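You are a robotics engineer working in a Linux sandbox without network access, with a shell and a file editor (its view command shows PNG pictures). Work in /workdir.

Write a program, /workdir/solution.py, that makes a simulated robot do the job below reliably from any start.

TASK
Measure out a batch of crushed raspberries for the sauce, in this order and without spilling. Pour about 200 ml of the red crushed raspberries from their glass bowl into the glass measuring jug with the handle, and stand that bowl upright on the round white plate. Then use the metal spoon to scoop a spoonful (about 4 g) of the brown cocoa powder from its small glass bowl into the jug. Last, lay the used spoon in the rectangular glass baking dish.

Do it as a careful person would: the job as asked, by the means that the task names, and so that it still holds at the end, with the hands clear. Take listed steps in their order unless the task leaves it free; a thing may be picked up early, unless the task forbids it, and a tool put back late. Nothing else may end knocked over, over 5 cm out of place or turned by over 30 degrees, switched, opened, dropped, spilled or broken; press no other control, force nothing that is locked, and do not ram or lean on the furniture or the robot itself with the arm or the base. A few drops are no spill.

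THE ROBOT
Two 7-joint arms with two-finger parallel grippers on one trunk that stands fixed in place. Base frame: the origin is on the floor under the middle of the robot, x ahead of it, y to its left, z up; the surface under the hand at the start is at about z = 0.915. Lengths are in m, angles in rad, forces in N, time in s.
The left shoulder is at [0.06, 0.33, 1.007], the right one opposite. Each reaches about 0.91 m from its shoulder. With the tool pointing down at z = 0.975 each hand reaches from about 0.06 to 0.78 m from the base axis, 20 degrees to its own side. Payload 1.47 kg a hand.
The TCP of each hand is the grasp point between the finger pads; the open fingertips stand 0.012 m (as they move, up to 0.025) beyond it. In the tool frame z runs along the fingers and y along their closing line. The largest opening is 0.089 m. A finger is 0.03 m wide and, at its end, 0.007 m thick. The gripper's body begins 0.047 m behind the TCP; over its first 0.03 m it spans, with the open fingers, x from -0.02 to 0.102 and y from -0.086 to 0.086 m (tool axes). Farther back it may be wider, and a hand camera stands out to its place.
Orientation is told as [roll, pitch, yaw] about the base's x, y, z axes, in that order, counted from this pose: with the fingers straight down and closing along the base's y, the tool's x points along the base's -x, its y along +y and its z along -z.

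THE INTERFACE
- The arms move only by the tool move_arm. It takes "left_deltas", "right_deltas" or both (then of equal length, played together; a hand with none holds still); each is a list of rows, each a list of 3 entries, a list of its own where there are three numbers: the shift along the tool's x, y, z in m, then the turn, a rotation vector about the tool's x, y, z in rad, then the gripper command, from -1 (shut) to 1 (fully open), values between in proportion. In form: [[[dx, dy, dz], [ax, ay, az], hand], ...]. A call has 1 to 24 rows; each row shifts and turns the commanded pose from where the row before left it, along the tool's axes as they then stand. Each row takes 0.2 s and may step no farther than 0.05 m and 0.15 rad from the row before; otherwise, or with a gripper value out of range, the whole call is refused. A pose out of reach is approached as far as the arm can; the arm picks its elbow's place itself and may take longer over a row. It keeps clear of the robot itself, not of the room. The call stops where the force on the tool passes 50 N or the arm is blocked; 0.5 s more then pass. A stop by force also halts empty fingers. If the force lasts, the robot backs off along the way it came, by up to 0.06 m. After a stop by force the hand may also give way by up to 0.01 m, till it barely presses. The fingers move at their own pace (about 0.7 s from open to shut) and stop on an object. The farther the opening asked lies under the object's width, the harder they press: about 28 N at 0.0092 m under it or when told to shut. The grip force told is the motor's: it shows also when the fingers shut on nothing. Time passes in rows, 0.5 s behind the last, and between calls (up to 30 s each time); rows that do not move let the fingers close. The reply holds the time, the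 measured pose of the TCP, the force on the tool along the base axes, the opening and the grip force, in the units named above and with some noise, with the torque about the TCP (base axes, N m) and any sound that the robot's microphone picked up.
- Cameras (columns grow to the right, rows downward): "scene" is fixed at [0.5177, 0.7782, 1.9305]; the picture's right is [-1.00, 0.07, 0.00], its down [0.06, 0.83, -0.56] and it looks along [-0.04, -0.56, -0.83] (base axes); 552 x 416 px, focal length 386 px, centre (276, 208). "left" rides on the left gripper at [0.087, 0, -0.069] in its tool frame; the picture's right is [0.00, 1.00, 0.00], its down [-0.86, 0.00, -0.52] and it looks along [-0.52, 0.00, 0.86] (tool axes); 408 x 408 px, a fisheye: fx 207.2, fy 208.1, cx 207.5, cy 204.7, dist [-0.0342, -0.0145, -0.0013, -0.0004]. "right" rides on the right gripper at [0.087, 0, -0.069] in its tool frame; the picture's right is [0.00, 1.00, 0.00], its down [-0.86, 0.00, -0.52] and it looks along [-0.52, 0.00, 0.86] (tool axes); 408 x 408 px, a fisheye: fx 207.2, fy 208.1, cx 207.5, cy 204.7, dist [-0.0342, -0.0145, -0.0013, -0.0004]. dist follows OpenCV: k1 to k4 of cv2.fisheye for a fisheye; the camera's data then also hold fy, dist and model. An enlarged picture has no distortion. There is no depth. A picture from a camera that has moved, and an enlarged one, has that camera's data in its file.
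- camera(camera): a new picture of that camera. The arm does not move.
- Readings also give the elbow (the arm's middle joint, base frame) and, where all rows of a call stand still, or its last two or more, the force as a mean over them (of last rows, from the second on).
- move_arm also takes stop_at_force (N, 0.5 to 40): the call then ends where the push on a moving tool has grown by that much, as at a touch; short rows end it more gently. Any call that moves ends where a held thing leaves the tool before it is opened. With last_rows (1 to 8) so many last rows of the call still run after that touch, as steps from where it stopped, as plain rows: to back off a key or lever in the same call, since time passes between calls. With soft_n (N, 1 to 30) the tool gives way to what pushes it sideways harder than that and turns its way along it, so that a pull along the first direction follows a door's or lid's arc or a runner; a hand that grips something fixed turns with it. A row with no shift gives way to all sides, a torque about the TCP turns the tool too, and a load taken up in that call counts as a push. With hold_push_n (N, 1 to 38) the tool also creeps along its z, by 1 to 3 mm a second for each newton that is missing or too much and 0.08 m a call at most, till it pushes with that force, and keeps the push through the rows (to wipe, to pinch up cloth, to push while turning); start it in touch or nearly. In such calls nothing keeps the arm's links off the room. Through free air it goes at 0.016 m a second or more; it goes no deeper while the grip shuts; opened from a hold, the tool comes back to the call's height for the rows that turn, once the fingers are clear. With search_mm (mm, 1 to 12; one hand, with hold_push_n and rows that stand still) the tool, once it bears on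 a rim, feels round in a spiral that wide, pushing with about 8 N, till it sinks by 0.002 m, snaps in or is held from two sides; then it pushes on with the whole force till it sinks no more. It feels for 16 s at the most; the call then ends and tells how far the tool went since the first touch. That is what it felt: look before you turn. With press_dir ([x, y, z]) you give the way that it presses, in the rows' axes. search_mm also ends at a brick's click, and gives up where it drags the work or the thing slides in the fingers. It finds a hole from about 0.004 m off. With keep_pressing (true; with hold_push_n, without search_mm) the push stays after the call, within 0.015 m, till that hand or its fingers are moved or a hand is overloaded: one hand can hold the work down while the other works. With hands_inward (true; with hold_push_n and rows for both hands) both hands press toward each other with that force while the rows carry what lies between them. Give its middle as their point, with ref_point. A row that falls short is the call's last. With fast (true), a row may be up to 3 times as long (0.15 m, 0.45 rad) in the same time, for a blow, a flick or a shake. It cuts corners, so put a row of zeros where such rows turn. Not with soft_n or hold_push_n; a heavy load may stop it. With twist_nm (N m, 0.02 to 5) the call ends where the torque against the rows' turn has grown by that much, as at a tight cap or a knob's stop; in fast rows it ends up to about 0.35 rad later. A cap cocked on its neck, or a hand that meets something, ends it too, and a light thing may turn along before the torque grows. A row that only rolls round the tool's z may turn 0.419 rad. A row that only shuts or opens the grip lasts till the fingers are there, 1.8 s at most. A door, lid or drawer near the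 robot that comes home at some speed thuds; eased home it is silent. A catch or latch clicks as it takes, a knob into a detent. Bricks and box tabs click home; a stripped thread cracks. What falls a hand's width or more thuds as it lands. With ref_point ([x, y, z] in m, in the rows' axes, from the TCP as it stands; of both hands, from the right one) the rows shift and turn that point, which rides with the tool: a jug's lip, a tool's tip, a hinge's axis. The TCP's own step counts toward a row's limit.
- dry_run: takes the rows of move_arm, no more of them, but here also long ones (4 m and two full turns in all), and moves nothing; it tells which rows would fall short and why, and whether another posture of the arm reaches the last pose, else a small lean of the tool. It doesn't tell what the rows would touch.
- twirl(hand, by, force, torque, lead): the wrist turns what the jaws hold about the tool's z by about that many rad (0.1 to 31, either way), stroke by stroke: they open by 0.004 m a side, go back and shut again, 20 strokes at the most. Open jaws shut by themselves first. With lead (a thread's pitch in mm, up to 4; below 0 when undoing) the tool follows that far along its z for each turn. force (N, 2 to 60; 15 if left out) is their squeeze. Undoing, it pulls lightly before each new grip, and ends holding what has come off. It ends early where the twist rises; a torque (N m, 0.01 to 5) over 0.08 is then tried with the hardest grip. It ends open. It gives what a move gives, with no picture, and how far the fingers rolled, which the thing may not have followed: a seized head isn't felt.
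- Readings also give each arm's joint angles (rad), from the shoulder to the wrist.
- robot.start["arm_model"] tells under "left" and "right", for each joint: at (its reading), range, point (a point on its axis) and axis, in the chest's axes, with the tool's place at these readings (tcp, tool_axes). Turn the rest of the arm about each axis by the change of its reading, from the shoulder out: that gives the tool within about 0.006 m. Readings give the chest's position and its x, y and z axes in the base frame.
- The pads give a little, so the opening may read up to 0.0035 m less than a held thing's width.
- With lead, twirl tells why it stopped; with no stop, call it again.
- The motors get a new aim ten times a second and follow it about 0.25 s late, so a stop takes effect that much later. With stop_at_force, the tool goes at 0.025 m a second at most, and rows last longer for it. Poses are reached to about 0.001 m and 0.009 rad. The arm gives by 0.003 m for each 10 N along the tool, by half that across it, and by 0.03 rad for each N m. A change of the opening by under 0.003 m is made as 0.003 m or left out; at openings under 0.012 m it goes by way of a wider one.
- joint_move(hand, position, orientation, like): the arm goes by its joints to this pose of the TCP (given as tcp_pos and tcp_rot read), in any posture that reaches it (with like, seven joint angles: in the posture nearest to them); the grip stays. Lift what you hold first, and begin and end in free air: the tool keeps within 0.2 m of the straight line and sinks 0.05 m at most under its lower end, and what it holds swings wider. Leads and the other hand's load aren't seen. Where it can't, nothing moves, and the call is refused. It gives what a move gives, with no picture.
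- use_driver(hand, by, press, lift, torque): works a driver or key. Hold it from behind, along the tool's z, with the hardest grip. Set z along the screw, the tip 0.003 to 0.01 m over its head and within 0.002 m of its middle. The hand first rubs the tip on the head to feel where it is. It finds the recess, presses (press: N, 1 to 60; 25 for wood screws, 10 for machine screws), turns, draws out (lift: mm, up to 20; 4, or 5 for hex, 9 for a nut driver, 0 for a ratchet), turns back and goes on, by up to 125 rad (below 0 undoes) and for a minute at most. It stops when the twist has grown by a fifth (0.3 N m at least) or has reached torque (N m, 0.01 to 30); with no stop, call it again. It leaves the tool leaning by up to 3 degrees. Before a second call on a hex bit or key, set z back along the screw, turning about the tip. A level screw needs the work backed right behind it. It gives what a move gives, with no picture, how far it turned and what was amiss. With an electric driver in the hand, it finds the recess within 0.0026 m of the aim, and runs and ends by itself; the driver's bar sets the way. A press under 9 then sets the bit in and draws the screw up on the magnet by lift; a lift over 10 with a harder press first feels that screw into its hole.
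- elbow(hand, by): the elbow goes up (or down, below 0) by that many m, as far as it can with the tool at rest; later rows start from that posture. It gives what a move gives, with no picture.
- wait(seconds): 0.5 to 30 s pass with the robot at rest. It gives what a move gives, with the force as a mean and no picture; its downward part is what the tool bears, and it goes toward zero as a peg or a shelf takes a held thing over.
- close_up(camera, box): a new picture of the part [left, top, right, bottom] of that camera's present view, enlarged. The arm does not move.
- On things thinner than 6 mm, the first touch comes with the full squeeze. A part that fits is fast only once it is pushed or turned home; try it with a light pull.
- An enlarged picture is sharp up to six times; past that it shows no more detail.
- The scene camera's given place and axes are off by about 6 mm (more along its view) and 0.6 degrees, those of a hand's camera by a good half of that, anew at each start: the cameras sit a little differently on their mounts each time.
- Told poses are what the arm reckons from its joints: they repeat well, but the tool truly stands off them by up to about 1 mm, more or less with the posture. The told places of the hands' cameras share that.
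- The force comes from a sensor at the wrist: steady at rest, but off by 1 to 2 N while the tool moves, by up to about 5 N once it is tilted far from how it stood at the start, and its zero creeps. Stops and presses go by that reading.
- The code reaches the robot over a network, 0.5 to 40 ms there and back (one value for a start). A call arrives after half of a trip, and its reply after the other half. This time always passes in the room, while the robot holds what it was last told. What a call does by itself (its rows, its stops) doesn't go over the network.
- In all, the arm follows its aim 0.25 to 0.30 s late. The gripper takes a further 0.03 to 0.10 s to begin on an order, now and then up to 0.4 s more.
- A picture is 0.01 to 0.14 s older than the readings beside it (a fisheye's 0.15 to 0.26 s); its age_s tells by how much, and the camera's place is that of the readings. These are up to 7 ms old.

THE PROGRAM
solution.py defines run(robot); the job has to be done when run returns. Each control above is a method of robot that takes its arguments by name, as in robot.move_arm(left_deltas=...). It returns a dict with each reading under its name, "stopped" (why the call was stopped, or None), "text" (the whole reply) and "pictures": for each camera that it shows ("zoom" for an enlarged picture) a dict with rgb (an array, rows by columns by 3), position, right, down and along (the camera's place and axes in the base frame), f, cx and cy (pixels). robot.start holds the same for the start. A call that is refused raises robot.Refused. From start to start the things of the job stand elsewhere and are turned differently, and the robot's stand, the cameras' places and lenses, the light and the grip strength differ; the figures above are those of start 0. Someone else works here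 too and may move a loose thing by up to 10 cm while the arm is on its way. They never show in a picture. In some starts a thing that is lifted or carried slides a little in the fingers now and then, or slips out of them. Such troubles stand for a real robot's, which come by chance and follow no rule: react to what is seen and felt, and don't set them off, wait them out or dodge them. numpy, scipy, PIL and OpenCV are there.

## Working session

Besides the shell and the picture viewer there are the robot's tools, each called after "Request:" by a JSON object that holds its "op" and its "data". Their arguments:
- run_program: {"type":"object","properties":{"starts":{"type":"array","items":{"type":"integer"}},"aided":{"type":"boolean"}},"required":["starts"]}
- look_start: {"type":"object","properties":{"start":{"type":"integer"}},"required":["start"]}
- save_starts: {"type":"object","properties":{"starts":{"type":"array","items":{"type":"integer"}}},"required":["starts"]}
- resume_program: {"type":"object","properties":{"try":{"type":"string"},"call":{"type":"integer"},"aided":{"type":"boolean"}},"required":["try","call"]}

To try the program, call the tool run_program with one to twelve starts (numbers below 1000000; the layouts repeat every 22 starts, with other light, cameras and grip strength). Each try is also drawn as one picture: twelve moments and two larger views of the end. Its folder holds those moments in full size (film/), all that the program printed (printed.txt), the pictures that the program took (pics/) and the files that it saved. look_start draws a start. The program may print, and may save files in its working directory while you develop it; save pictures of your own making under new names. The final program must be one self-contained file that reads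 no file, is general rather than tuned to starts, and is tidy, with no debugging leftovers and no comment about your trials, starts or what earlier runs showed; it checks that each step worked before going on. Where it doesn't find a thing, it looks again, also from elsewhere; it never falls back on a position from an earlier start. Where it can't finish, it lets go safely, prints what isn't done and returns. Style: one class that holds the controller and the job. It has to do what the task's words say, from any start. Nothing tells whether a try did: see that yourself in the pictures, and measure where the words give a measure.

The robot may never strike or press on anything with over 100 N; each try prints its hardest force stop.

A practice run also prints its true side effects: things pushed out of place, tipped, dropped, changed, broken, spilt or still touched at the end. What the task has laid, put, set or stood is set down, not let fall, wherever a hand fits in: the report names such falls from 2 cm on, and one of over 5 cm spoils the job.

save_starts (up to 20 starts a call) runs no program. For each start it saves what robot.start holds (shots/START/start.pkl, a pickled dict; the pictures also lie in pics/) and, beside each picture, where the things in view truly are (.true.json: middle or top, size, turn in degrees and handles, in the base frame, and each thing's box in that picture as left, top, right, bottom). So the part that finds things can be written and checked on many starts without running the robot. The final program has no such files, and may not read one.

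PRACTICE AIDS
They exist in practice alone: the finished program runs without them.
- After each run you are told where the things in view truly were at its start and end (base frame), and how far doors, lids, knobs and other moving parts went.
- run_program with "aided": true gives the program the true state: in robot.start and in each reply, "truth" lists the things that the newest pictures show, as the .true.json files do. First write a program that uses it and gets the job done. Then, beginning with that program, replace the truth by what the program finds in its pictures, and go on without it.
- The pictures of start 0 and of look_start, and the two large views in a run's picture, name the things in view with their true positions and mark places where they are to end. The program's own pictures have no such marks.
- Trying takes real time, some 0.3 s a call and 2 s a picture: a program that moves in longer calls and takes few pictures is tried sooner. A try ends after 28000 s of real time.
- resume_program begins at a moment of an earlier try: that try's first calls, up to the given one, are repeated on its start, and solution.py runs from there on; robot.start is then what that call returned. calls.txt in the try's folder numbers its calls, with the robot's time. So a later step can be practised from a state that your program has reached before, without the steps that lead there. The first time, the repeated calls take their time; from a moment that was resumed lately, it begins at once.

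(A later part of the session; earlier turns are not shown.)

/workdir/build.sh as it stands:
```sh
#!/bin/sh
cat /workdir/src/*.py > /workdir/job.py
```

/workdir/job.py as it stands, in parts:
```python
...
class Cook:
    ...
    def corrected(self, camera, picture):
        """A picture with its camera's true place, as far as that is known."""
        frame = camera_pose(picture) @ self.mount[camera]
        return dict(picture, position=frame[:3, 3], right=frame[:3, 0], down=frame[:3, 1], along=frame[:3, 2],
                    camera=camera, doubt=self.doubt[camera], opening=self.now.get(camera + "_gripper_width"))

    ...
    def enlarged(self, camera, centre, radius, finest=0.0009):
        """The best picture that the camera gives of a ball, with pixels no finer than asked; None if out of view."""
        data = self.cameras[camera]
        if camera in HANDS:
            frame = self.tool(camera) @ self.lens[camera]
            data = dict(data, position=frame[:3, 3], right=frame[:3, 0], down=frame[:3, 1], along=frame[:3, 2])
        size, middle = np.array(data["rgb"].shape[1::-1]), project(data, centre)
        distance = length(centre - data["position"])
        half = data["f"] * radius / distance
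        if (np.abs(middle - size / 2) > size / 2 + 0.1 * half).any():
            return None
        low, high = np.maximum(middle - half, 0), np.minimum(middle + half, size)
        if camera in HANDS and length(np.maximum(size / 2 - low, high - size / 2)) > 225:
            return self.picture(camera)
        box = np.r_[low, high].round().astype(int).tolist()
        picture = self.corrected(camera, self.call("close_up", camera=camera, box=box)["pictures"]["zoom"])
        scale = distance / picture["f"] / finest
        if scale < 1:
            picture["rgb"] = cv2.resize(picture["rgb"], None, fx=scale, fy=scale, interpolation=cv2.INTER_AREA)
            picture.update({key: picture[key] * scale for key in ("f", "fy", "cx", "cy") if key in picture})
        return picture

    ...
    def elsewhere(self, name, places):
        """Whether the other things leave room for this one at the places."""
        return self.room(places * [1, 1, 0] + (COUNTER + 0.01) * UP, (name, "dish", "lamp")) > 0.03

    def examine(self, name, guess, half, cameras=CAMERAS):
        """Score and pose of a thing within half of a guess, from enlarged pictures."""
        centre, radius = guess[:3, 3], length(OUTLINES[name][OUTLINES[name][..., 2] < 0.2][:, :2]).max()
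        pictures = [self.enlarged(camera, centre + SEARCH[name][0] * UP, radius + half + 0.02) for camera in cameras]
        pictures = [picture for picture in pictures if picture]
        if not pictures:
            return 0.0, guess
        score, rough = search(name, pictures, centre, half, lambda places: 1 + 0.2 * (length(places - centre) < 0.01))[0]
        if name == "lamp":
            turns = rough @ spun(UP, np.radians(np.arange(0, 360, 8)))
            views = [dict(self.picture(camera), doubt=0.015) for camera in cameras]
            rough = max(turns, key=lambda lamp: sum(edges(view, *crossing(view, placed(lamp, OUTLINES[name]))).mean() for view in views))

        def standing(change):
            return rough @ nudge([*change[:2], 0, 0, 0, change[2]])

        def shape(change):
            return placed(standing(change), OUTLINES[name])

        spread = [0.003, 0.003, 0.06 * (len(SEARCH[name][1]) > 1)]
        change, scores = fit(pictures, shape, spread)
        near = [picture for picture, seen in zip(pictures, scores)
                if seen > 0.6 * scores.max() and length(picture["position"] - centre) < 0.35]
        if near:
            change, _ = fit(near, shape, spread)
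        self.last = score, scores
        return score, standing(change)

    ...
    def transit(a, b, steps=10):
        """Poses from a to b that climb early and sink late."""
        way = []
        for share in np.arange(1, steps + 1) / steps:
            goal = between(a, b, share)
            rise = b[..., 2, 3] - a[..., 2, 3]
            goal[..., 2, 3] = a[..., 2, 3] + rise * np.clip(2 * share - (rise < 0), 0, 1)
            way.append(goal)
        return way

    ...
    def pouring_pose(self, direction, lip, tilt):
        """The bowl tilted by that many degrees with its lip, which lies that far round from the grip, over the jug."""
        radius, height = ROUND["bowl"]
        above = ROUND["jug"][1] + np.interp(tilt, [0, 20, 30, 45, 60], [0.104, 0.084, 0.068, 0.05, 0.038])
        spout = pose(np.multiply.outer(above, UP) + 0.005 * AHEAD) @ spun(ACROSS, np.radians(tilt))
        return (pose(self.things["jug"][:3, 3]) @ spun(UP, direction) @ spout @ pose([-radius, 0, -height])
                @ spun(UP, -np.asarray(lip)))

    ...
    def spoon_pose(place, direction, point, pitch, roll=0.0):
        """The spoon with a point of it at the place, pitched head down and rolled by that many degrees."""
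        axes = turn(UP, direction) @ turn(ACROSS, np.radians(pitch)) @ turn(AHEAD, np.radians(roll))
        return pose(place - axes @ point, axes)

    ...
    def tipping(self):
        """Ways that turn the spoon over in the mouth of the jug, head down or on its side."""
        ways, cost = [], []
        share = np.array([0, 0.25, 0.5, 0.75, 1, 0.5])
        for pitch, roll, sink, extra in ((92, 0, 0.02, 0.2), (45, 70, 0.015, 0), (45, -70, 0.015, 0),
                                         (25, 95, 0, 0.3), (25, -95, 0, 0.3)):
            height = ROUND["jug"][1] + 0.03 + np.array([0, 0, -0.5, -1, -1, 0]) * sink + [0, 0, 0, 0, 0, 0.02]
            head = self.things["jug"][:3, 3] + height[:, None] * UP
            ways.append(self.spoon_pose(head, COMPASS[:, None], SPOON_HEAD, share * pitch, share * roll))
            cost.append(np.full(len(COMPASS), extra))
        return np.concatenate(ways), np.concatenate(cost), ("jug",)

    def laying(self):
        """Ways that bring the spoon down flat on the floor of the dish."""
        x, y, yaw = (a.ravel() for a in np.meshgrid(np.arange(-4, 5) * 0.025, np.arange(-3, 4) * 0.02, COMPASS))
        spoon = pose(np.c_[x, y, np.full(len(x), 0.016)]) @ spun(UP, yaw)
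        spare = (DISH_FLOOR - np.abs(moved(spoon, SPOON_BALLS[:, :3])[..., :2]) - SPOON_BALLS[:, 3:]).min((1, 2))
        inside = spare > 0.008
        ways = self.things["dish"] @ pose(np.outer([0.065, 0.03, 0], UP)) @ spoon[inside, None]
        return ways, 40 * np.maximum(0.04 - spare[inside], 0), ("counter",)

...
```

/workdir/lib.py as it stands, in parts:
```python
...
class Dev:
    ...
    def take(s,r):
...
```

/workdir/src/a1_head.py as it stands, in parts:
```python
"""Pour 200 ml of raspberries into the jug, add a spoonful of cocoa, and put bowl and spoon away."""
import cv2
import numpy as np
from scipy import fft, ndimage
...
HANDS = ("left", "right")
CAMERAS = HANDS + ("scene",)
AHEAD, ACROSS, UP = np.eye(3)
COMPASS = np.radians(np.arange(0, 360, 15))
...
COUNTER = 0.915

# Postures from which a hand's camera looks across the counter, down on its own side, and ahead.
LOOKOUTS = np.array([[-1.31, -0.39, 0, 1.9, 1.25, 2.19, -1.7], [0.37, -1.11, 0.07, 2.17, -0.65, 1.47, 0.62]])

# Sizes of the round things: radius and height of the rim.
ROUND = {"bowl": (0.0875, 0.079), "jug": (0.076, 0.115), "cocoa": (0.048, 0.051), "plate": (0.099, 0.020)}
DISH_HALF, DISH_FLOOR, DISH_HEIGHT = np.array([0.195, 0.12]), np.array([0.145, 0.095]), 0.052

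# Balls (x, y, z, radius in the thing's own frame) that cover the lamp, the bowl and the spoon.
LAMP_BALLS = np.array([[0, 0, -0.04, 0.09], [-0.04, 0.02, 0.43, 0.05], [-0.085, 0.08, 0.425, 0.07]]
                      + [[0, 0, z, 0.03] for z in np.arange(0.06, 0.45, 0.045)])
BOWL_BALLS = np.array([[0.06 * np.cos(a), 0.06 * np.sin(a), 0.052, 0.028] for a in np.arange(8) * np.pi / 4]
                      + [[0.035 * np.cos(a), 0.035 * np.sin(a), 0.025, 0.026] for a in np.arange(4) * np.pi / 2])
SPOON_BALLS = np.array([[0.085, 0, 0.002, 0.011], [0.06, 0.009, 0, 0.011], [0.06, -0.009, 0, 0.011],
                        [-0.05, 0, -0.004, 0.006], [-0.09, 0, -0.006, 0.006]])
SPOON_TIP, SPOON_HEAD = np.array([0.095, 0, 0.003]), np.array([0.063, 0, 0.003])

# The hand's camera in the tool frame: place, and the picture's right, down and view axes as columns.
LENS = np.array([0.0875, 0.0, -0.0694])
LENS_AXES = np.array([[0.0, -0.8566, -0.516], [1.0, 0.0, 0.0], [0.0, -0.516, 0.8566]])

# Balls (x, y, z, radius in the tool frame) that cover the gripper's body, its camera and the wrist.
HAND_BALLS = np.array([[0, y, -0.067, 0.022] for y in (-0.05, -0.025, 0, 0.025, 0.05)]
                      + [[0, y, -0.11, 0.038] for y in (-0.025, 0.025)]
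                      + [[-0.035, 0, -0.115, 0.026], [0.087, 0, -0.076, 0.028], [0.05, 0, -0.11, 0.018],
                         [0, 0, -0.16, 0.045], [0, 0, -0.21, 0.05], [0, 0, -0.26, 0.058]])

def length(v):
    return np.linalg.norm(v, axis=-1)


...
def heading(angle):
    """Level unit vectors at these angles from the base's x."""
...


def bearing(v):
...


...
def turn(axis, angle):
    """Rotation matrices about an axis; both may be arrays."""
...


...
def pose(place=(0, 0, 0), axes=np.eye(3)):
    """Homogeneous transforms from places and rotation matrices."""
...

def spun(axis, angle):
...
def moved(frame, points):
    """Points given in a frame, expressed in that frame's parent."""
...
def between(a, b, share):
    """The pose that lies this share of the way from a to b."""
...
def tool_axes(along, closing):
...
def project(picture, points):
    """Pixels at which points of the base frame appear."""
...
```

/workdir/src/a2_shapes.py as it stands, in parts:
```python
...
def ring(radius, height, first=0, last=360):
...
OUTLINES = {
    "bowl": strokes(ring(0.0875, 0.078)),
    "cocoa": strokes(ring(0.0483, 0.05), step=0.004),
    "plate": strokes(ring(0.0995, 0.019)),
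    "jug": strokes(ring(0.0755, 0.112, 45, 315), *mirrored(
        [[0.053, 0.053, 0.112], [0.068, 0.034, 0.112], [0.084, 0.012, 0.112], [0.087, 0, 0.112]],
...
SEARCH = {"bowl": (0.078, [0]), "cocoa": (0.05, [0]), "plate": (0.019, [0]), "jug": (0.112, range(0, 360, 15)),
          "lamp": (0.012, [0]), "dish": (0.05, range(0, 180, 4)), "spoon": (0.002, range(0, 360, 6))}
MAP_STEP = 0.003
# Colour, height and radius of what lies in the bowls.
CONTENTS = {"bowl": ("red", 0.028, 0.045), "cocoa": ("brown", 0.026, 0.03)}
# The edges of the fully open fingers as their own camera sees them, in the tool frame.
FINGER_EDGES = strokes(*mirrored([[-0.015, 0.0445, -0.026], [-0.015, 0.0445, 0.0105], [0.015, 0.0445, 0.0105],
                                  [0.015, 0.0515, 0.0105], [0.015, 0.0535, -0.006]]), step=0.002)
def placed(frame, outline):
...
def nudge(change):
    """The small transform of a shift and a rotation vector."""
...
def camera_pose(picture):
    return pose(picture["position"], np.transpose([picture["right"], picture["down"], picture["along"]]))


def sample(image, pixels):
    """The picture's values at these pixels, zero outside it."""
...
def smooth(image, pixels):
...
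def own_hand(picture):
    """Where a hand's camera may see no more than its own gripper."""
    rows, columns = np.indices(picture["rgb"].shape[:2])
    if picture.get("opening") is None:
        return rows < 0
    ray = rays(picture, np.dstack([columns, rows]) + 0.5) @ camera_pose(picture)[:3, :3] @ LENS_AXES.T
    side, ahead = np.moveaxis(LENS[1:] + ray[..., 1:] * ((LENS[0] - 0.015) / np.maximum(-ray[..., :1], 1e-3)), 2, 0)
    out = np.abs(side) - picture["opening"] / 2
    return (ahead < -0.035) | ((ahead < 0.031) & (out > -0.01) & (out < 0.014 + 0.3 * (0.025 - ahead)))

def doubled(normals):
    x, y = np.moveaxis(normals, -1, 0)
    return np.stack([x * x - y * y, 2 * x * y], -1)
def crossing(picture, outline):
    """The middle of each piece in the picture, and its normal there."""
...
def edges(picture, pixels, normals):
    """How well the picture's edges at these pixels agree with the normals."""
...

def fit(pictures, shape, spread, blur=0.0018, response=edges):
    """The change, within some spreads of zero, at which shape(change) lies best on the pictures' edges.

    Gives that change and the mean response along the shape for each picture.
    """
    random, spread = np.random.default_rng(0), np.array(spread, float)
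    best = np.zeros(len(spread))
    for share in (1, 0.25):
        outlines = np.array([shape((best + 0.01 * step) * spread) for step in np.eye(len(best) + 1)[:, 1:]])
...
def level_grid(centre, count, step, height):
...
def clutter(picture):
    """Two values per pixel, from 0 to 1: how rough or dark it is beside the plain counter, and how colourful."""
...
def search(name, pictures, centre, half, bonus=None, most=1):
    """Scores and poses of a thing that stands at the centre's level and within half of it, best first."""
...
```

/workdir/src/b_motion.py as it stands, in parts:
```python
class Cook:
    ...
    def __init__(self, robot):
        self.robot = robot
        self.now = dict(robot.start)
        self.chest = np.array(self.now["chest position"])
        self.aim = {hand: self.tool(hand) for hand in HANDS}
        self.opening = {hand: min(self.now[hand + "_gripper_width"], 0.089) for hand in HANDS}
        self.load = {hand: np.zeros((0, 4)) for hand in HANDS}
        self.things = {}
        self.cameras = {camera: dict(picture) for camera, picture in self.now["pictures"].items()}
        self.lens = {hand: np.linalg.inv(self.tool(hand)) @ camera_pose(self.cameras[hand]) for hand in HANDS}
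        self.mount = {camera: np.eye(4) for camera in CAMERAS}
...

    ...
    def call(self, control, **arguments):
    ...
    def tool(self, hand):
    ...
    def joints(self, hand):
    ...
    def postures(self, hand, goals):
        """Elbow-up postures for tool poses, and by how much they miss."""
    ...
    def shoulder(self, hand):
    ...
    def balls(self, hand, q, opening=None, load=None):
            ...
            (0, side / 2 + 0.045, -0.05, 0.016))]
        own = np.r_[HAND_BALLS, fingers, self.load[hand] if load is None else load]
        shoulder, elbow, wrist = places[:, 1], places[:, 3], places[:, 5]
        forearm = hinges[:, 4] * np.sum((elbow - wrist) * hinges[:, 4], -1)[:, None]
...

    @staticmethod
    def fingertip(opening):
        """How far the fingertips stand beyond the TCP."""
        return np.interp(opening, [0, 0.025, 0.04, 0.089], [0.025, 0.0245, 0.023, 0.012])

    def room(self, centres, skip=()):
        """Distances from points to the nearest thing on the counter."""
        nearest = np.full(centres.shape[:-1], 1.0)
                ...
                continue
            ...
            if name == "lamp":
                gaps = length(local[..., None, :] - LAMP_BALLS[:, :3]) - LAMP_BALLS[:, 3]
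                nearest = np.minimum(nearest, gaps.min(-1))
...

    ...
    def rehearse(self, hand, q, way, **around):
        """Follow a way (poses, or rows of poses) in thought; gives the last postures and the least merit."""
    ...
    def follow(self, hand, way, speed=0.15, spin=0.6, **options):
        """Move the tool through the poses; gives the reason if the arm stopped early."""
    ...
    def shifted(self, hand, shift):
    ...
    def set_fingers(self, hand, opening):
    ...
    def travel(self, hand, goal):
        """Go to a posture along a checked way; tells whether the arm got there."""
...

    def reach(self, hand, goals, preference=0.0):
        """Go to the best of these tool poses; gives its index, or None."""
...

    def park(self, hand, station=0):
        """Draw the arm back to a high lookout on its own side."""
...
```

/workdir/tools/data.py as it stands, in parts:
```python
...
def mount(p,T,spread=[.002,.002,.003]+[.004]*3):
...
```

View /workdir/start0/pics/000_scene.png

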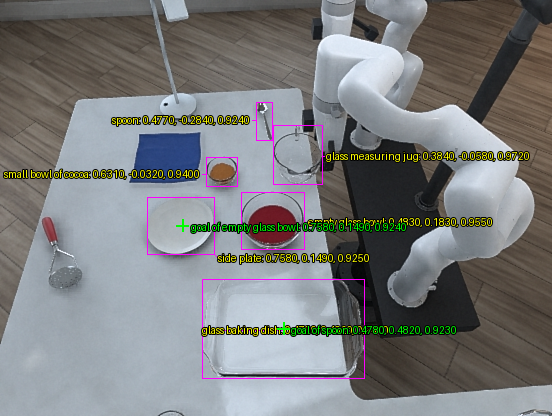

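```bash
cd /workdir && mkdir -p old && cp -r src old/src_025 && python - <<'EOF'
import re
p='src/a1_head.py'; s=open(p).read()
s=s.replace('''# Postures from which a hand's camera looks across the counter, down on its own side, and ahead.
LOOKOUTS = np.array([[-1.31, -0.39, 0, 1.9, 1.25, 2.19, -1.7], [0.37, -1.11, 0.07, 2.17, -0.65, 1.47, 0.62]])
''','''# Postures from which a hand's camera looks across the counter, down on its own side, and farther out.
LOOKOUTS = np.array([[-1.31, -0.39, 0, 1.9, 1.25, 2.19, -1.7], [0.37, -1.11, 0.07, 2.17, -0.65, 1.47, 0.62],
                     [-0.23, -1.11, 0.07, 2.17, -0.65, 1.47, 0.62]])
''')
a=s.index('# Balls (x, y, z, radius in the thing'); b=s.index('SPOON_TIP, SPOON_HEAD')
s=s[:a]+'''# Balls (x, y, z, radius in the thing's own frame) that cover the lamp, the bowl and the spoon.
BALLS = {"lamp": np.array([[0, 0, -0.04, 0.09], [-0.04, 0.02, 0.43, 0.05], [-0.085, 0.08, 0.425, 0.07]]
                          + [[0, 0, z, 0.03] for z in np.arange(0.06, 0.45, 0.045)]),
         "bowl": np.array([[0.06 * np.cos(a), 0.06 * np.sin(a), 0.052, 0.028] for a in COMPASS[::3]]
                          + [[0.035 * np.cos(a), 0.035 * np.sin(a), 0.025, 0.026] for a in COMPASS[::6]]),
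         "spoon": np.array([[0.085, 0, 0.002, 0.011], [0.06, 0.009, 0, 0.011], [0.06, -0.009, 0, 0.011],
                            [-0.05, 0, -0.004, 0.006], [-0.09, 0, -0.006, 0.006]])}
'''+s[b:]
s=s.replace('''SPOON_TIP, SPOON_HEAD = np.array([0.095, 0, 0.003]), np.array([0.063, 0, 0.003])
''','''SPOON_TIP, SPOON_HEAD = np.array([0.095, 0, 0.003]), np.array([0.063, 0, 0.003])
# How high the origin of a thing lies over what it rests on, and how high the floors of plate and dish lie.
RESTING = {"spoon": 0.009}
FLOORS = {"plate": 0.006, "dish": 0.007}
# For each thing that is picked up: the fingers' opening before the grip, the least and the most that they read
# with a sound grip, and how far back along their approach they hover and take the last look.
PINCH = {"bowl": (0.03, 0.003, 0.011, 0.075, 0.048), "spoon": (0.025, 0.005, 0.014, 0.07, 0.025)}
''')
s=s.replace('import cv2\n','from collections import namedtuple\n\nimport cv2\n')
s=s.replace('''

def length(v):''','''
# A choice of ways for a carried thing: its poses (ways x steps), a cost for each way, what the fingers and the
# thing may touch on them, and whether the thing has to stay level on its way there.
Stage = namedtuple("Stage", "ways cost touching level")


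def length(v):''',1)
open(p,'w').write(s)
p='src/b_motion.py'; s=open(p).read()
s=s.replace('LAMP_BALLS','BALLS[name]')
s=s.replace('''        self.load = {hand: np.zeros((0, 4)) for hand in HANDS}
        self.things = {}
''','''        self.things, self.views = {}, []
        self.held = self.hand = self.grip = None
        self.poured, self.tilt, self.cocoa = 0.0, 0.0, 0.0
''')
s=s.replace('''        own = np.r_[HAND_BALLS, fingers, self.load[hand] if load is None else load]
''','''        if load is None:
            load = self.carried(self.held, self.grip) if self.held and hand == self.hand else np.zeros((0, 4))
        own = np.r_[HAND_BALLS, fingers, load]
''')
s=s.replace('''    @staticmethod
    def fingertip(opening):''','''    @staticmethod
    def carried(name, grip):
        """The balls over a thing in the frame of the tool; a grip is the tool's pose in the frame of the thing."""
        return np.c_[moved(np.linalg.inv(grip), BALLS[name][:, :3]), BALLS[name][:, 3]]

    @staticmethod
    def fingertip(opening):''')
a=s.index('    def reach(self, hand, goals'); b=s.index('    def park(')
open('old/reach.txt','w').write(s[a:b])
s=s[:a]+s[b:]
s=s.rstrip('\n')+'\n'
open(p,'w').write(s)
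EOF
cat > src/c1_look.py <<'EOF'

    # ---------------------------------------------------------------- looking

    def corrected(self, camera, picture):
        """A picture with its camera's true place, as far as that is known."""
        frame = camera_pose(picture) @ self.mount[camera]
        return dict(picture, position=frame[:3, 3], right=frame[:3, 0], down=frame[:3, 1], along=frame[:3, 2],
                    camera=camera, doubt=self.doubt[camera], opening=self.now.get(camera + "_gripper_width"))

    def picture(self, camera):
        return self.corrected(camera, self.call("camera", camera=camera)["pictures"][camera])

    def enlarged(self, camera, centre, radius, finest=0.0009):
        """The best picture that the camera gives of a ball, with pixels no finer than asked; None if out of view."""
        data = self.cameras[camera]
        if camera in HANDS:
            frame = self.tool(camera) @ self.lens[camera]
            data = dict(data, position=frame[:3, 3], right=frame[:3, 0], down=frame[:3, 1], along=frame[:3, 2])
        size, middle = np.array(data["rgb"].shape[1::-1]), project(data, centre)
        distance = length(centre - data["position"])
        half = data["f"] * radius / distance
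        if (np.abs(middle - size / 2) > size / 2 + 0.1 * half).any():
            return None
        low, high = np.maximum(middle - half, 0), np.minimum(middle + half, size)
        if camera in HANDS and length(np.maximum(size / 2 - low, high - size / 2)) > 225:
            return self.picture(camera)
        box = np.r_[low, high].round().astype(int).tolist()
        picture = self.corrected(camera, self.call("close_up", camera=camera, box=box)["pictures"]["zoom"])
        scale = distance / picture["f"] / finest
        if scale < 1:
            picture["rgb"] = cv2.resize(picture["rgb"], None, fx=scale, fy=scale, interpolation=cv2.INTER_AREA)
            picture.update({key: picture[key] * scale for key in ("f", "fy", "cx", "cy") if key in picture})
        return picture

    def calibrate(self, picture, outline, spread):
        """Find how a camera sits on its mount from edges whose place is known."""
        frame = camera_pose(picture)
        change, _ = fit([dict(picture, doubt=0)],
                        lambda change: placed(frame @ np.linalg.inv(frame @ nudge(change)), outline), spread, blur=0)
        self.mount[picture["camera"]] = self.mount[picture["camera"]] @ nudge(change)

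    def elsewhere(self, name, places):
        """Whether the other things leave room for this one at the places."""
        skip = (name, "lamp") + {"bowl": ("plate",), "plate": ("bowl",), "dish": ()}.get(name, ("dish",))
        return self.room(places * [1, 1, 0] + (COUNTER + 0.01) * UP, skip) > 0.02

    def favour(self, name, centre, bonus):
        """Weights for a search: none where other things stand, and more where this one was."""
        return lambda places: self.elsewhere(name, places) * (1 + bonus * (length(places - centre) < 0.012))

    def examine(self, name, guess, half):
        """Score and pose of a thing within half of a guess, from enlarged pictures."""
        centre, outline = guess[:3, 3], OUTLINES[name]
        radius = length(outline[outline[..., 2] < 0.2][:, :2]).max() + half + 0.02
        pictures = [self.enlarged(camera, centre + SEARCH[name][0] * UP, radius) for camera in CAMERAS]
        pictures = [picture for picture in pictures if picture]
        if not pictures:
            return 0.0, guess
        score, rough = search(name, pictures, centre, half, self.favour(name, centre, 0.2))[0]
        if name == "lamp":
            rough = max(rough @ spun(UP, np.radians(np.arange(0, 360, 8))), key=lambda lamp: sum(
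                edges(view, *crossing(view, placed(lamp, outline))).mean() for view in self.views))
        elif len(SEARCH[name][1]) == 1:
            rough[:3, :3] = guess[:3, :3]
        elif name == "dish" and rough[:3, 0] @ guess[:3, 0] < 0:
            rough = rough @ spun(UP, np.pi)

        def standing(change):
            return rough @ nudge([*change[:2], 0, 0, 0, change[2]])

        def shape(change):
            return placed(standing(change), outline)

        spread = [0.003, 0.003, 0.06 * (len(SEARCH[name][1]) > 1)]
        change, scores = fit(pictures, shape, spread)
        near = [picture for picture, seen in zip(pictures, scores)
                if seen > 0.6 * scores.max() and length(picture["position"] - centre) < 0.35]
        if near:
            change, _ = fit(near, shape, spread)
        return score, standing(change)

    def seek(self, names):
        """Find things anywhere on the counter; where one does not show, look again from elsewhere."""
        self.views, missing = [], list(names)
        for number, station in enumerate((1, 0, 1, 2)):
            for hand in HANDS:
                if not self.held or hand != self.hand:
                    self.park(hand, station)
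                    self.set_fingers(hand, 0.0)
                    self.views.append(self.picture(hand))
            if number == 0:
                continue
            self.views.append(self.picture("scene"))
            for name in missing[:]:
                centre = np.array([0.5, -0.05, COUNTER + RESTING.get(name, 0)])
                found = search(name, self.views, centre, 0.95 if name == "lamp" else 0.7, self.favour(name, centre, 0), 4)
                examined = sorted([self.examine(name, guess, 0.025) for score, guess in found if score > 0.7 * found[0][0]],
                                  key=lambda pair: -pair[0])
                if examined and examined[0][0] > max([SURE] + [1.3 * score for score, _ in examined[1:]]):
                    self.things[name] = examined[0][1]
                    missing.remove(name)
            if not missing:
                break
        for hand in HANDS:
            if not self.held or hand != self.hand:
                self.park(hand)
        if set(missing) - {"lamp"}:
            raise RuntimeError("not found: " + ", ".join(missing))

    def survey(self):
        """Find all the things, and how the cameras sit."""
        for hand in HANDS:
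            self.calibrate(dict(self.corrected(hand, self.cameras[hand]), opening=None),
                           placed(self.tool(hand), FINGER_EDGES), [0.002, 0.002, 0.003, 0.004, 0.004, 0.004])
            self.opening[hand] = 0.0
        self.seek(SEARCH)
        rims = np.concatenate([placed(self.things[name], OUTLINES[name]) for name in ROUND])
        centre = rims.mean((0, 1))
        self.calibrate(self.enlarged("scene", centre, length(rims - centre).max() + 0.03), rims,
                       [0.006, 0.006, 0.009, 0.01, 0.01, 0.01])
        self.doubt["scene"] = 0.004

    def look(self, name):
        """Bring the pose of a thing up to date; tells whether it is still about where it was."""
        old = self.things[name]
        score, new = self.examine(name, old, 0.12)
        stayed = length(placed(new, OUTLINES[name]) - placed(old, OUTLINES[name])).max() < 0.025
        if not stayed:
            score, new = self.examine(name, new, 0.02)
        if score < (0.6 * SURE if stayed else SURE):
            self.lost.add(name)
            raise RuntimeError(f"the {name} is out of sight")
        self.things[name] = new
        return stayed

    def look_round(self):
        """Notice things that have been moved."""
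        pictures = [self.picture(camera) for camera in CAMERAS]
        self.views += pictures
        for name, thing in list(self.things.items()):
            if name != "lamp" and not (name == "plate" and self.on_plate()):
                centre = thing[:3, 3]
                _, rough = search(name, pictures, centre, 0.12, self.favour(name, centre, 0.3))[0]
                if length(rough[:3, 3] - centre) > 0.015:
                    score, new = self.examine(name, thing, 0.12)
                    if score > SURE:
                        self.things[name] = new

    def in_hand(self):
        """The pose of the held thing."""
        return self.aim[self.hand] @ np.linalg.inv(self.grip)

    def look_in_hand(self):
        """Bring the grip up to date, since things give and slide in the fingers."""
        thing, outline = self.in_hand(), OUTLINES[self.held]
        if self.held == "bowl":
            pivot, spread = self.grip[:3, 3], [0.003, 0.003, 0.003, 0.06, 0.06, 0]
            pictures = [self.picture(self.hand)] + [self.enlarged(camera, moved(thing, 0.06 * UP), 0.13)
                                                    for camera in CAMERAS if camera != self.hand]
        else:
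            pivot, spread = moved(self.grip, [0, 0, 0.015]), [0.006, 0.0005, 0.001, 0, 0.1, 0.01]
            pictures = [self.enlarged(self.hand, moved(thing, [0.055, 0, 0]), 0.06, 0.0004)]
            outline = outline[outline[:, 0, 0] > 0.01]
        pictures = [picture for picture in pictures if picture]

        def slid(change):
            return pose(pivot) @ nudge(change) @ pose(-pivot)

        if pictures:
            change, scores = fit(pictures, lambda change: placed(thing @ slid(change), outline), spread, blur=0.0008)
            if scores.max() > 0.25:
                self.grip = np.linalg.inv(slid(change)) @ self.grip

    def on_plate(self):
        return "bowl" in self.things and length((self.things["bowl"] - self.things["plate"])[:2, 3]) < 0.028

    def in_dish(self):
        if "spoon" not in self.things:
            return False
        ends = moved(np.linalg.inv(self.things["dish"]) @ self.things["spoon"], BALLS["spoon"][:, :3])
        return (np.abs(ends[:, :2]) < DISH_FLOOR + 0.015).all()

    def free_spots(self, radius):
        """Places between the things where the counter shows bare for that far round."""
        centre, count = np.mean([self.things[name][:3, 3] for name in ("jug", "cocoa", "plate")], 0), 160
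        places = level_grid(centre, count, MAP_STEP, COUNTER)
        among = np.zeros(places.shape[:2], np.uint8)
        feet = np.concatenate([moved(thing, ring(0.045, 0)) for thing in self.things.values()] + self.vacated)
        cv2.fillConvexPoly(among, cv2.convexHull(np.round((feet - centre)[:, :2] / MAP_STEP + count).astype(np.int32)), 1)
        plain = np.max([sample(1 - clutter(view).max(2) - own_hand(view).astype(np.float32), project(view, places))
                        for view in self.views], 0)
        bare = ndimage.distance_transform_edt((smooth(plain, 1) > 0.5) & (self.room(places + 0.01 * UP) > 0.005)) * MAP_STEP
        spare = np.minimum(bare - radius, ndimage.distance_transform_edt(among) * MAP_STEP - 0.02)[::8, ::8]
        return places[::8, ::8][spare > 0], spare[spare > 0]
EOF
cat > src/c2_plan.py <<'EOF'

    # --------------------------------------------------------------- planning

    @staticmethod
    def transit(a, b, steps=10):
        """Poses from a to b that climb early and sink late."""
        way = []
        for share in np.arange(1, steps + 1) / steps:
            goal = between(a, b, share)
            rise = b[..., 2, 3] - a[..., 2, 3]
            goal[..., 2, 3] = a[..., 2, 3] + rise * np.clip(2 * share - (rise < 0), 0, 1)
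            way.append(goal)
        return way

    def trial(self, name, hand, grip, stage, alone):
        """For each way of a stage: the first and the last posture, and the least merit on it."""
        ways = np.swapaxes(stage.ways @ grip, 0, 1)
        begin, miss = self.postures(hand, ways[0])
        end, margin, near = begin.copy(), np.full(len(begin), -1.0), miss < 0.002
        if near.any():
            end[near], margin[near] = self.rehearse(hand, begin[near], ways[:, near], touching=stage.touching + (name,),
                                                    load=self.carried(name, grip), opening=0.02, alone=alone)
        return begin, end, margin

    def chain(self, name, hand, grip, stages, held=False):
        """The cheapest way through the first stage from which the arm can run through the others too.

        Gives the cost of all, the index of that way and its first posture, or None.
        """
        around = dict(load=self.carried(name, grip), opening=0.02, alone=not held)
        tools, ends, total, firsts = self.aim[hand][None], self.joints(hand)[None], np.zeros(1), None
        for stage in stages:
            ways = np.swapaxes(stage.ways @ grip, 0, 1)
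            begin, q, margin = self.trial(name, hand, grip, stage, not held)
            after = np.flatnonzero(margin > 0.004)
            if not len(after):
                return None
            level = stage.level and (held or firsts is not None)
            before, after = (a.ravel() for a in np.meshgrid(np.arange(len(total) if level else 1), after))
            cost = total[before] + stage.cost[after] + (0.3 if level else 0.03) * np.abs(begin[after] - ends[before]).max(1)
            likely = np.argsort(cost - 60 * np.minimum(margin[after], 0.02))[:160]
            before, after, cost = before[likely], after[likely], cost[likely]
            q, margin = q[after], margin[after]
            if level:
                q, passing = self.rehearse(hand, ends[before], self.transit(tools[before], ways[0][after]),
                                           touching=(name,), **around)
                q, margin = self.rehearse(hand, q, ways[:, after], touching=stage.touching + (name,), **around)
                margin = np.minimum(margin, passing)
            total = cost + 60 * (0.02 - np.minimum(margin, 0.02))
            order = np.array([i for i in np.argsort(total) if margin[i] > 0.004], int)
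            order = order[np.sort(np.unique(after[order], return_index=True)[1])]
            if not len(order):
                return None
            before, after = before[order], after[order]
            firsts = [(i, begin[i]) for i in after] if firsts is None else [firsts[i] for i in before]
            tools, ends, total = ways[-1][after], q[order], total[order]
        return (total[0], *firsts[0])

    @staticmethod
    def bowl_grip(lean, side):
        """A pinch on the wall that leans round the closing line by that many degrees."""
        radius, height = ROUND["bowl"]
        wall, lean = turn(ACROSS, np.radians(17)), np.radians(lean)
        axes = wall @ tool_axes(-UP, side * AHEAD) @ turn(ACROSS, lean)
        inside = 0.041 + 0.01 * lean - 0.025 * np.cos(lean) - 0.015 * np.sin(lean)
        return pose([radius - 0.001, 0, height] - inside * wall @ UP, axes)

    @staticmethod
    def spoon_grip(lean, side):
        """A grip on the handle's edges with a corner of the fingertips on the counter and the camera to that side."""
        axes = turn(UP, np.pi * (side < 0)) @ turn(ACROSS, -np.radians(lean)) @ tool_axes(-UP, -ACROSS)
        return pose([-0.018, 0, -RESTING["spoon"]] - axes @ [-0.015, 0, 0.025], axes)

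    def grips(self, name, working):
        """Grips with their costs: the firm ones for pouring and scooping, or all that serve for carrying."""
        if name == "bowl":
            return [((lean / 15) ** 2, self.bowl_grip(lean, side))
                    for lean in ((0,) if working else (0, 12, 22, 30, 38, 46)) for side in (1, -1)]
        choices = [(0, 40, 1), (0.2, 20, 1), (0.3, 40, -1), (0.4, 20, -1)]
        return [(cost, self.spoon_grip(lean, side)) for cost, lean, side in choices[:1 if working else None]]

    @staticmethod
    def approach(name):
        """From where the fingers come to a thing, in its own frame: along the wall of the bowl, else from above."""
        return turn(ACROSS, np.radians(17 * (name == "bowl"))) @ UP

    def picking(self, name, things):
        """Ways that come to things at these poses and lift them."""
        steps = [PINCH[name][3] * self.approach(name), 0 * UP, 0.07 * UP] + [0.14 * UP] * (name == "bowl")
        return Stage(things[:, None] @ pose(steps), np.zeros(len(things)), ("counter", "plate") if self.on_plate() else ("counter",), False)

    def lifting(self, name):
        thing = self.things[name]
        return self.picking(name, pose(thing[:3, 3]) @ spun(UP, COMPASS) if name == "bowl" else thing[None])

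    def pouring_pose(self, direction, lip, tilt):
        """The bowl tilted by that many degrees with its lip, which lies that far round from the grip, over the jug."""
        radius, height = ROUND["bowl"]
        above = ROUND["jug"][1] + np.interp(tilt, [0, 20, 30, 45, 60], [0.104, 0.084, 0.068, 0.05, 0.038])
        spout = pose(np.multiply.outer(above, UP) + 0.005 * AHEAD) @ spun(ACROSS, np.radians(tilt))
        return (pose(self.things["jug"][:3, 3]) @ spun(UP, direction) @ spout @ pose([-radius, 0, -height])
                @ spun(UP, -np.asarray(lip)))

    def pouring(self):
        direction, lip = POURS.T
        ways = self.pouring_pose(direction[:, None], lip[:, None], np.array([0, 18, 36, 54, 70, 36, 0]))
        return Stage(ways, 1.2 * (np.pi - np.abs(lip)) ** 2, ("jug",), True)

    def standing(self):
        """Ways that bring the bowl down on the plate, from above or, to reach farther, from the robot's side."""
        place = self.things["plate"][:3, 3] + FLOORS["plate"] * UP
        back = heading(bearing(min(map(self.shoulder, HANDS), key=lambda shoulder: length(shoulder - place)) - place))
        ways, cost = [], []
        for short in (0, 0.008, 0.016):
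            for coming, height in ((0, 0.09), (0.06, 0.09), (0.06, 0.05)):
                steps = place + short * back + [coming * back + height * UP, 0.035 * UP, 0 * UP]
                ways.append(pose(steps) @ spun(UP, COMPASS)[:, None])
                cost.append(np.full(len(COMPASS), 70 * short + coming))
        return Stage(np.concatenate(ways), np.concatenate(cost), ("counter", "plate"), True)

    @staticmethod
    def spoon_pose(place, direction, point, pitch, roll=0.0):
        """The spoon with a point of it at the place, pitched head down and rolled by that many degrees."""
        axes = turn(UP, direction) @ turn(ACROSS, np.radians(pitch)) @ turn(AHEAD, np.radians(roll))
        return pose(place - axes @ point, axes)

    def scooping(self, depth=0.0):
        ahead, height, pitch = np.array([
            [-0.020, 0.085, 42], [-0.018, 0.040, 45], [-0.004, 0.017, 45], [0.010, 0.012, 42], [0.023, 0.014, 35],
            [0.031, 0.020, 27], [0.034, 0.032, 17], [0.034, 0.047, 7], [0.034, 0.064, 0], [0.034, 0.145, 0]]).T
        height = height - depth * np.array([0, 0, 1, 1, 1, 0.7, 0.3, 0, 0, 0])
        direction = COMPASS[:, None]
        tip = self.things["cocoa"][:3, 3] + ahead[:, None] * heading(direction) + height[:, None] * UP
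        return Stage(self.spoon_pose(tip, direction, SPOON_TIP, pitch), np.zeros(len(COMPASS)), ("cocoa", "counter"), False)

    def tipping(self):
        """Ways that turn the spoon over in the mouth of the jug, head down or on its side."""
        ways, cost = [], []
        share = np.array([0, 0.25, 0.5, 0.75, 1, 0.5])
        for pitch, roll, sink, extra in ((92, 0, 0.02, 0.2), (45, 70, 0.015, 0), (45, -70, 0.015, 0),
                                         (25, 95, 0, 0.3), (25, -95, 0, 0.3)):
            height = ROUND["jug"][1] + 0.03 + np.array([0, 0, -0.5, -1, -1, 0]) * sink + [0, 0, 0, 0, 0, 0.02]
            head = self.things["jug"][:3, 3] + height[:, None] * UP
            ways.append(self.spoon_pose(head, COMPASS[:, None], SPOON_HEAD, share * pitch, share * roll))
            cost.append(np.full(len(COMPASS), extra))
        return Stage(np.concatenate(ways), np.concatenate(cost), ("jug",), True)

    def laying(self):
        """Ways that bring the spoon down flat on the floor of the dish."""
        x, y, yaw = (a.ravel() for a in np.meshgrid(np.arange(-4, 5) * 0.025, np.arange(-3, 4) * 0.02, COMPASS))
        spoon = pose(np.c_[x, y, np.full(len(x), FLOORS["dish"] + RESTING["spoon"])]) @ spun(UP, yaw)
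        balls = BALLS["spoon"]
        spare = (DISH_FLOOR - np.abs(moved(spoon, balls[:, :3])[..., :2]) - balls[:, 3:]).min((1, 2))
        inside = spare > 0.008
        ways = self.things["dish"] @ pose(np.outer([0.065, 0.03, 0], UP)) @ spoon[inside, None]
        return Stage(ways, 40 * np.maximum(0.04 - spare[inside], 0), ("counter",), False)

    def resting(self, takers):
        """Ways that put the held thing down on the counter where one of the takers can pick it up again."""
        name = self.held
        spots, spare = self.free_spots(0.085 if name == "bowl" else 0.06)
        things = (pose(spots + RESTING.get(name, 0) * UP)[:, None] @ spun(UP, COMPASS)).reshape(-1, 4, 4)
        if not len(things):
            raise RuntimeError("there is no room on the counter")
        cost = np.full(len(things), np.inf)
        for extra, hand, grip in takers:
            margin = self.trial(name, hand, grip, self.picking(name, things), True)[2]
            cost = np.minimum(cost, np.where(margin > 0.01, extra + 60 * np.maximum(0.03 - margin, 0), np.inf))
        if name == "bowl":
            cost = np.repeat(np.sort(cost.reshape(len(spots), -1))[:, 1], len(COMPASS))
        cost += np.repeat(30 * np.maximum(0.04 - spare, 0), len(COMPASS))
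        ways = pose(np.outer([0.14 if name == "bowl" else 0.07, 0.03, 0], UP)) @ things[:, None]
        return Stage(ways[cost < np.inf], cost[cost < np.inf], ("counter",), name == "bowl")
EOF
cat > src/d_job.py <<'EOF'

    # --------------------------------------------------------------- handling

    def check_hold(self):
        """Raise if the fingers have lost their load."""
        if self.held and (self.now[self.hand + "_gripper_width"] < 0.0015 or "left the tool" in (self.now.get("stopped") or "")):
            name = self.held
            self.leave(self.in_hand(), COUNTER)
            self.lost.add(name)
            raise RuntimeError(f"the {name} slipped out of the fingers")

    def move(self, hand, way, **options):
        stopped = self.follow(hand, way, **options)
        self.check_hold()
        if stopped:
            raise RuntimeError(stopped)

    def go(self, hand, posture):
        arrived = self.travel(hand, posture)
        self.check_hold()
        if not arrived:
            raise RuntimeError(f"the {hand} arm found no free way")

    def carry(self, way, **options):
        """Lead the held thing through the poses."""
        self.move(self.hand, np.asarray(way) @ self.grip, **options)

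    def leave(self, thing, floor):
        """Note that the held thing now rests below this pose."""
        place = [*thing[:2, 3], floor + RESTING.get(self.held, 0)]
        self.things[self.held], self.held = pose(place, turn(UP, bearing(thing[:3, 0]))), None

    def pick_up(self, name, hand, grip, thing, posture):
        """Take a thing that stands at this pose, unless it turns out to have been moved."""
        opening, least, most, hover, near = PINCH[name]
        self.park(HANDS[hand == "left"])
        self.things[name], self.opening[hand] = thing, opening
        self.go(hand, posture)

        def over(height):
            return self.things[name] @ pose(height * self.approach(name)) @ grip

        for height in (hover, near):
            self.move(hand, [over(height)], speed=0.08)
            if not self.look(name):
                return self.move(hand, [self.shifted(hand, (hover - height) * UP)])
        self.move(hand, [over(near)], speed=0.08)
        if name == "bowl":
            self.move(hand, [over(0)], speed=0.025, stop_at_force=6)
        else:
            self.move(hand, [over(0.006)], speed=0.025, stop_at_force=4)
            self.follow(hand, [over(-0.008)], speed=0.01, stop_at_force=3)
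        if not least < self.set_fingers(hand, 0.0) < most:
            self.set_fingers(hand, opening)
            raise RuntimeError(f"no sound grip on the {name}")
        thing = self.things.pop(name)
        self.vacated.append(moved(thing, ring(0.045 * (name == "bowl"), 0)))
        self.held, self.hand, self.grip = name, hand, np.linalg.inv(thing) @ self.tool(hand)
        self.move(hand, [self.shifted(hand, 0.02 * UP)], speed=0.03)
        self.carry([self.picking(name, thing[None]).ways[0, -1]], speed=0.08)

    def put_down(self, way):
        """Lower the held thing along the way till it touches, let go and draw back."""
        name, hand, place = self.held, self.hand, way[-1]
        self.carry([*way[:-1], pose(0.012 * UP) @ place], speed=0.06, spin=0.3)
        touched = self.follow(hand, [pose(-0.02 * UP) @ place @ self.grip], speed=0.01, stop_at_force=3)
        self.check_hold()
        if not touched:
            self.carry([way[-2]], speed=0.06)
            raise RuntimeError(f"the {name} met no support")
        self.leave(self.in_hand(), place[2, 3] - RESTING.get(name, 0))
        self.set_fingers(hand, PINCH[name][0])
        self.withdraw(hand, self.things[name][:3, :3] @ self.approach(name))

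    def withdraw(self, hand, direction):
        """Draw the empty fingers away in about this direction, as far as the arm's reach allows."""
        inward = heading(bearing(self.shoulder(hand) - self.aim[hand][:3, 3]))
        self.follow(hand, [self.shifted(hand, 0.05 * direction)], speed=0.06)
        self.follow(hand, [self.shifted(hand, 0.03 * (UP + inward))], speed=0.12)

    def bring(self, target, stage, later=()):
        """Carry the held thing to the start of a stage at the target; gives the index of the way to take."""
        for _ in range(4):
            self.look_in_hand()
            first = stage()
            plan = (self.chain(self.held, self.hand, self.grip, [first, *(step() for step in later)], True)
                    or self.chain(self.held, self.hand, self.grip, [first], True))
            if plan is None:
                raise RuntimeError(f"no way to carry the {self.held} to the {target or 'counter'}")
            _, index, posture = plan
            if first.level:
                self.move(self.hand, self.transit(self.aim[self.hand], first.ways[index, 0] @ self.grip), speed=0.1, spin=0.4)
            else:
                self.go(self.hand, posture)
            if target is None or self.look(target):
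                self.look_in_hand()
                return index
        raise RuntimeError(f"the {target} does not stay in its place")

    def hold_for(self, name, stages, later=None):
        """Get a thing into a hand that can run through the stages, and if possible through a later one too.

        Where that hand cannot take it as it lies, or the wrong hand holds it, it is set down in between.
        """
        for _ in range(5):
            steps = [stage() for stage in stages]
            if self.held and self.chain(name, self.hand, self.grip, steps, True) and (self.firm or not later):
                return
            takers = []
            for extra, grip in self.grips(name, bool(later)):
                for hand in HANDS:
                    if not takers or extra < min(cost for cost, _, _ in takers) + 2:
                        plan = later and self.chain(name, hand, grip, steps + [later()])
                        extra_now = extra + 6 * (later is not None and not plan)
                        plan = plan or self.chain(name, hand, grip, steps)
                        if plan:
                            takers.append((plan[0] + extra_now, hand, grip))
            if not takers:
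                raise RuntimeError(f"the place for the {name} is out of reach")
            if self.held:
                resting = self.resting(takers)
                self.put_down(resting.ways[self.bring(None, lambda: resting)])
                self.park(self.hand)
                self.look(name)
                continue
            lifting, best = self.lifting(name), min(cost for cost, _, _ in takers)
            movers = [(best + (9 if name == "bowl" else 3) + extra, hand, grip, [])
                      for extra, grip in self.grips(name, name == "bowl") for hand in HANDS]
            options = []
            for cost, hand, grip, rest in [(*taker, steps) for taker in takers] + movers:
                plan = rest and later and self.chain(name, hand, grip, [lifting, *rest, later()])
                plan = plan or self.chain(name, hand, grip, [lifting, *rest])
                if plan:
                    options.append((cost + 0.5 * plan[0], hand, grip, lifting.ways[plan[1], 1], plan[2], bool(rest)))
            if not options:
                raise RuntimeError(f"the {name} is out of reach")
            _, *choice, self.firm = min(options, key=lambda option: option[0])
            self.pick_up(name, *choice)
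        raise RuntimeError(f"the {name} could not be taken")
EOF
python - <<'EOF'
p='/workdir/src/a1_head.py'; s=open(p).read()
s=s.replace('''
# A choice of ways for a carried''','''
# The ways to pour: in which direction, and how far round the rim from the grip.
POURS = np.array([[direction, lip] for lip in np.radians([180, 155, -155, 130, -130]) for direction in COMPASS])

# A choice of ways for a carried''')
open(p,'w').write(s)
p='/workdir/src/a2_shapes.py'; s=open(p).read()
s=s.replace('MAP_STEP = 0.003\n','MAP_STEP = 0.003\n# The score from which a thing counts as seen.\nSURE = 0.9\n')
s=s.replace('''0.3 * (0.025 - ahead)))

def doubled''','''0.3 * (0.025 - ahead)))


def doubled''')
s=s.rstrip('\n')+'\n\n\n'
open(p,'w').write(s)
p='/workdir/src/b_motion.py'; s=open(p).read()
s=s.replace('''        self.things, self.views = {}, []
        self.held = self.hand = self.grip = None
''','''        self.things, self.lost, self.views, self.vacated = {}, set(), [], []
        self.held = self.hand = self.grip = self.firm = None
''')
open(p,'w').write(s)
EOF
./build.sh && python -c "import job"
```

```text
(no output)
```

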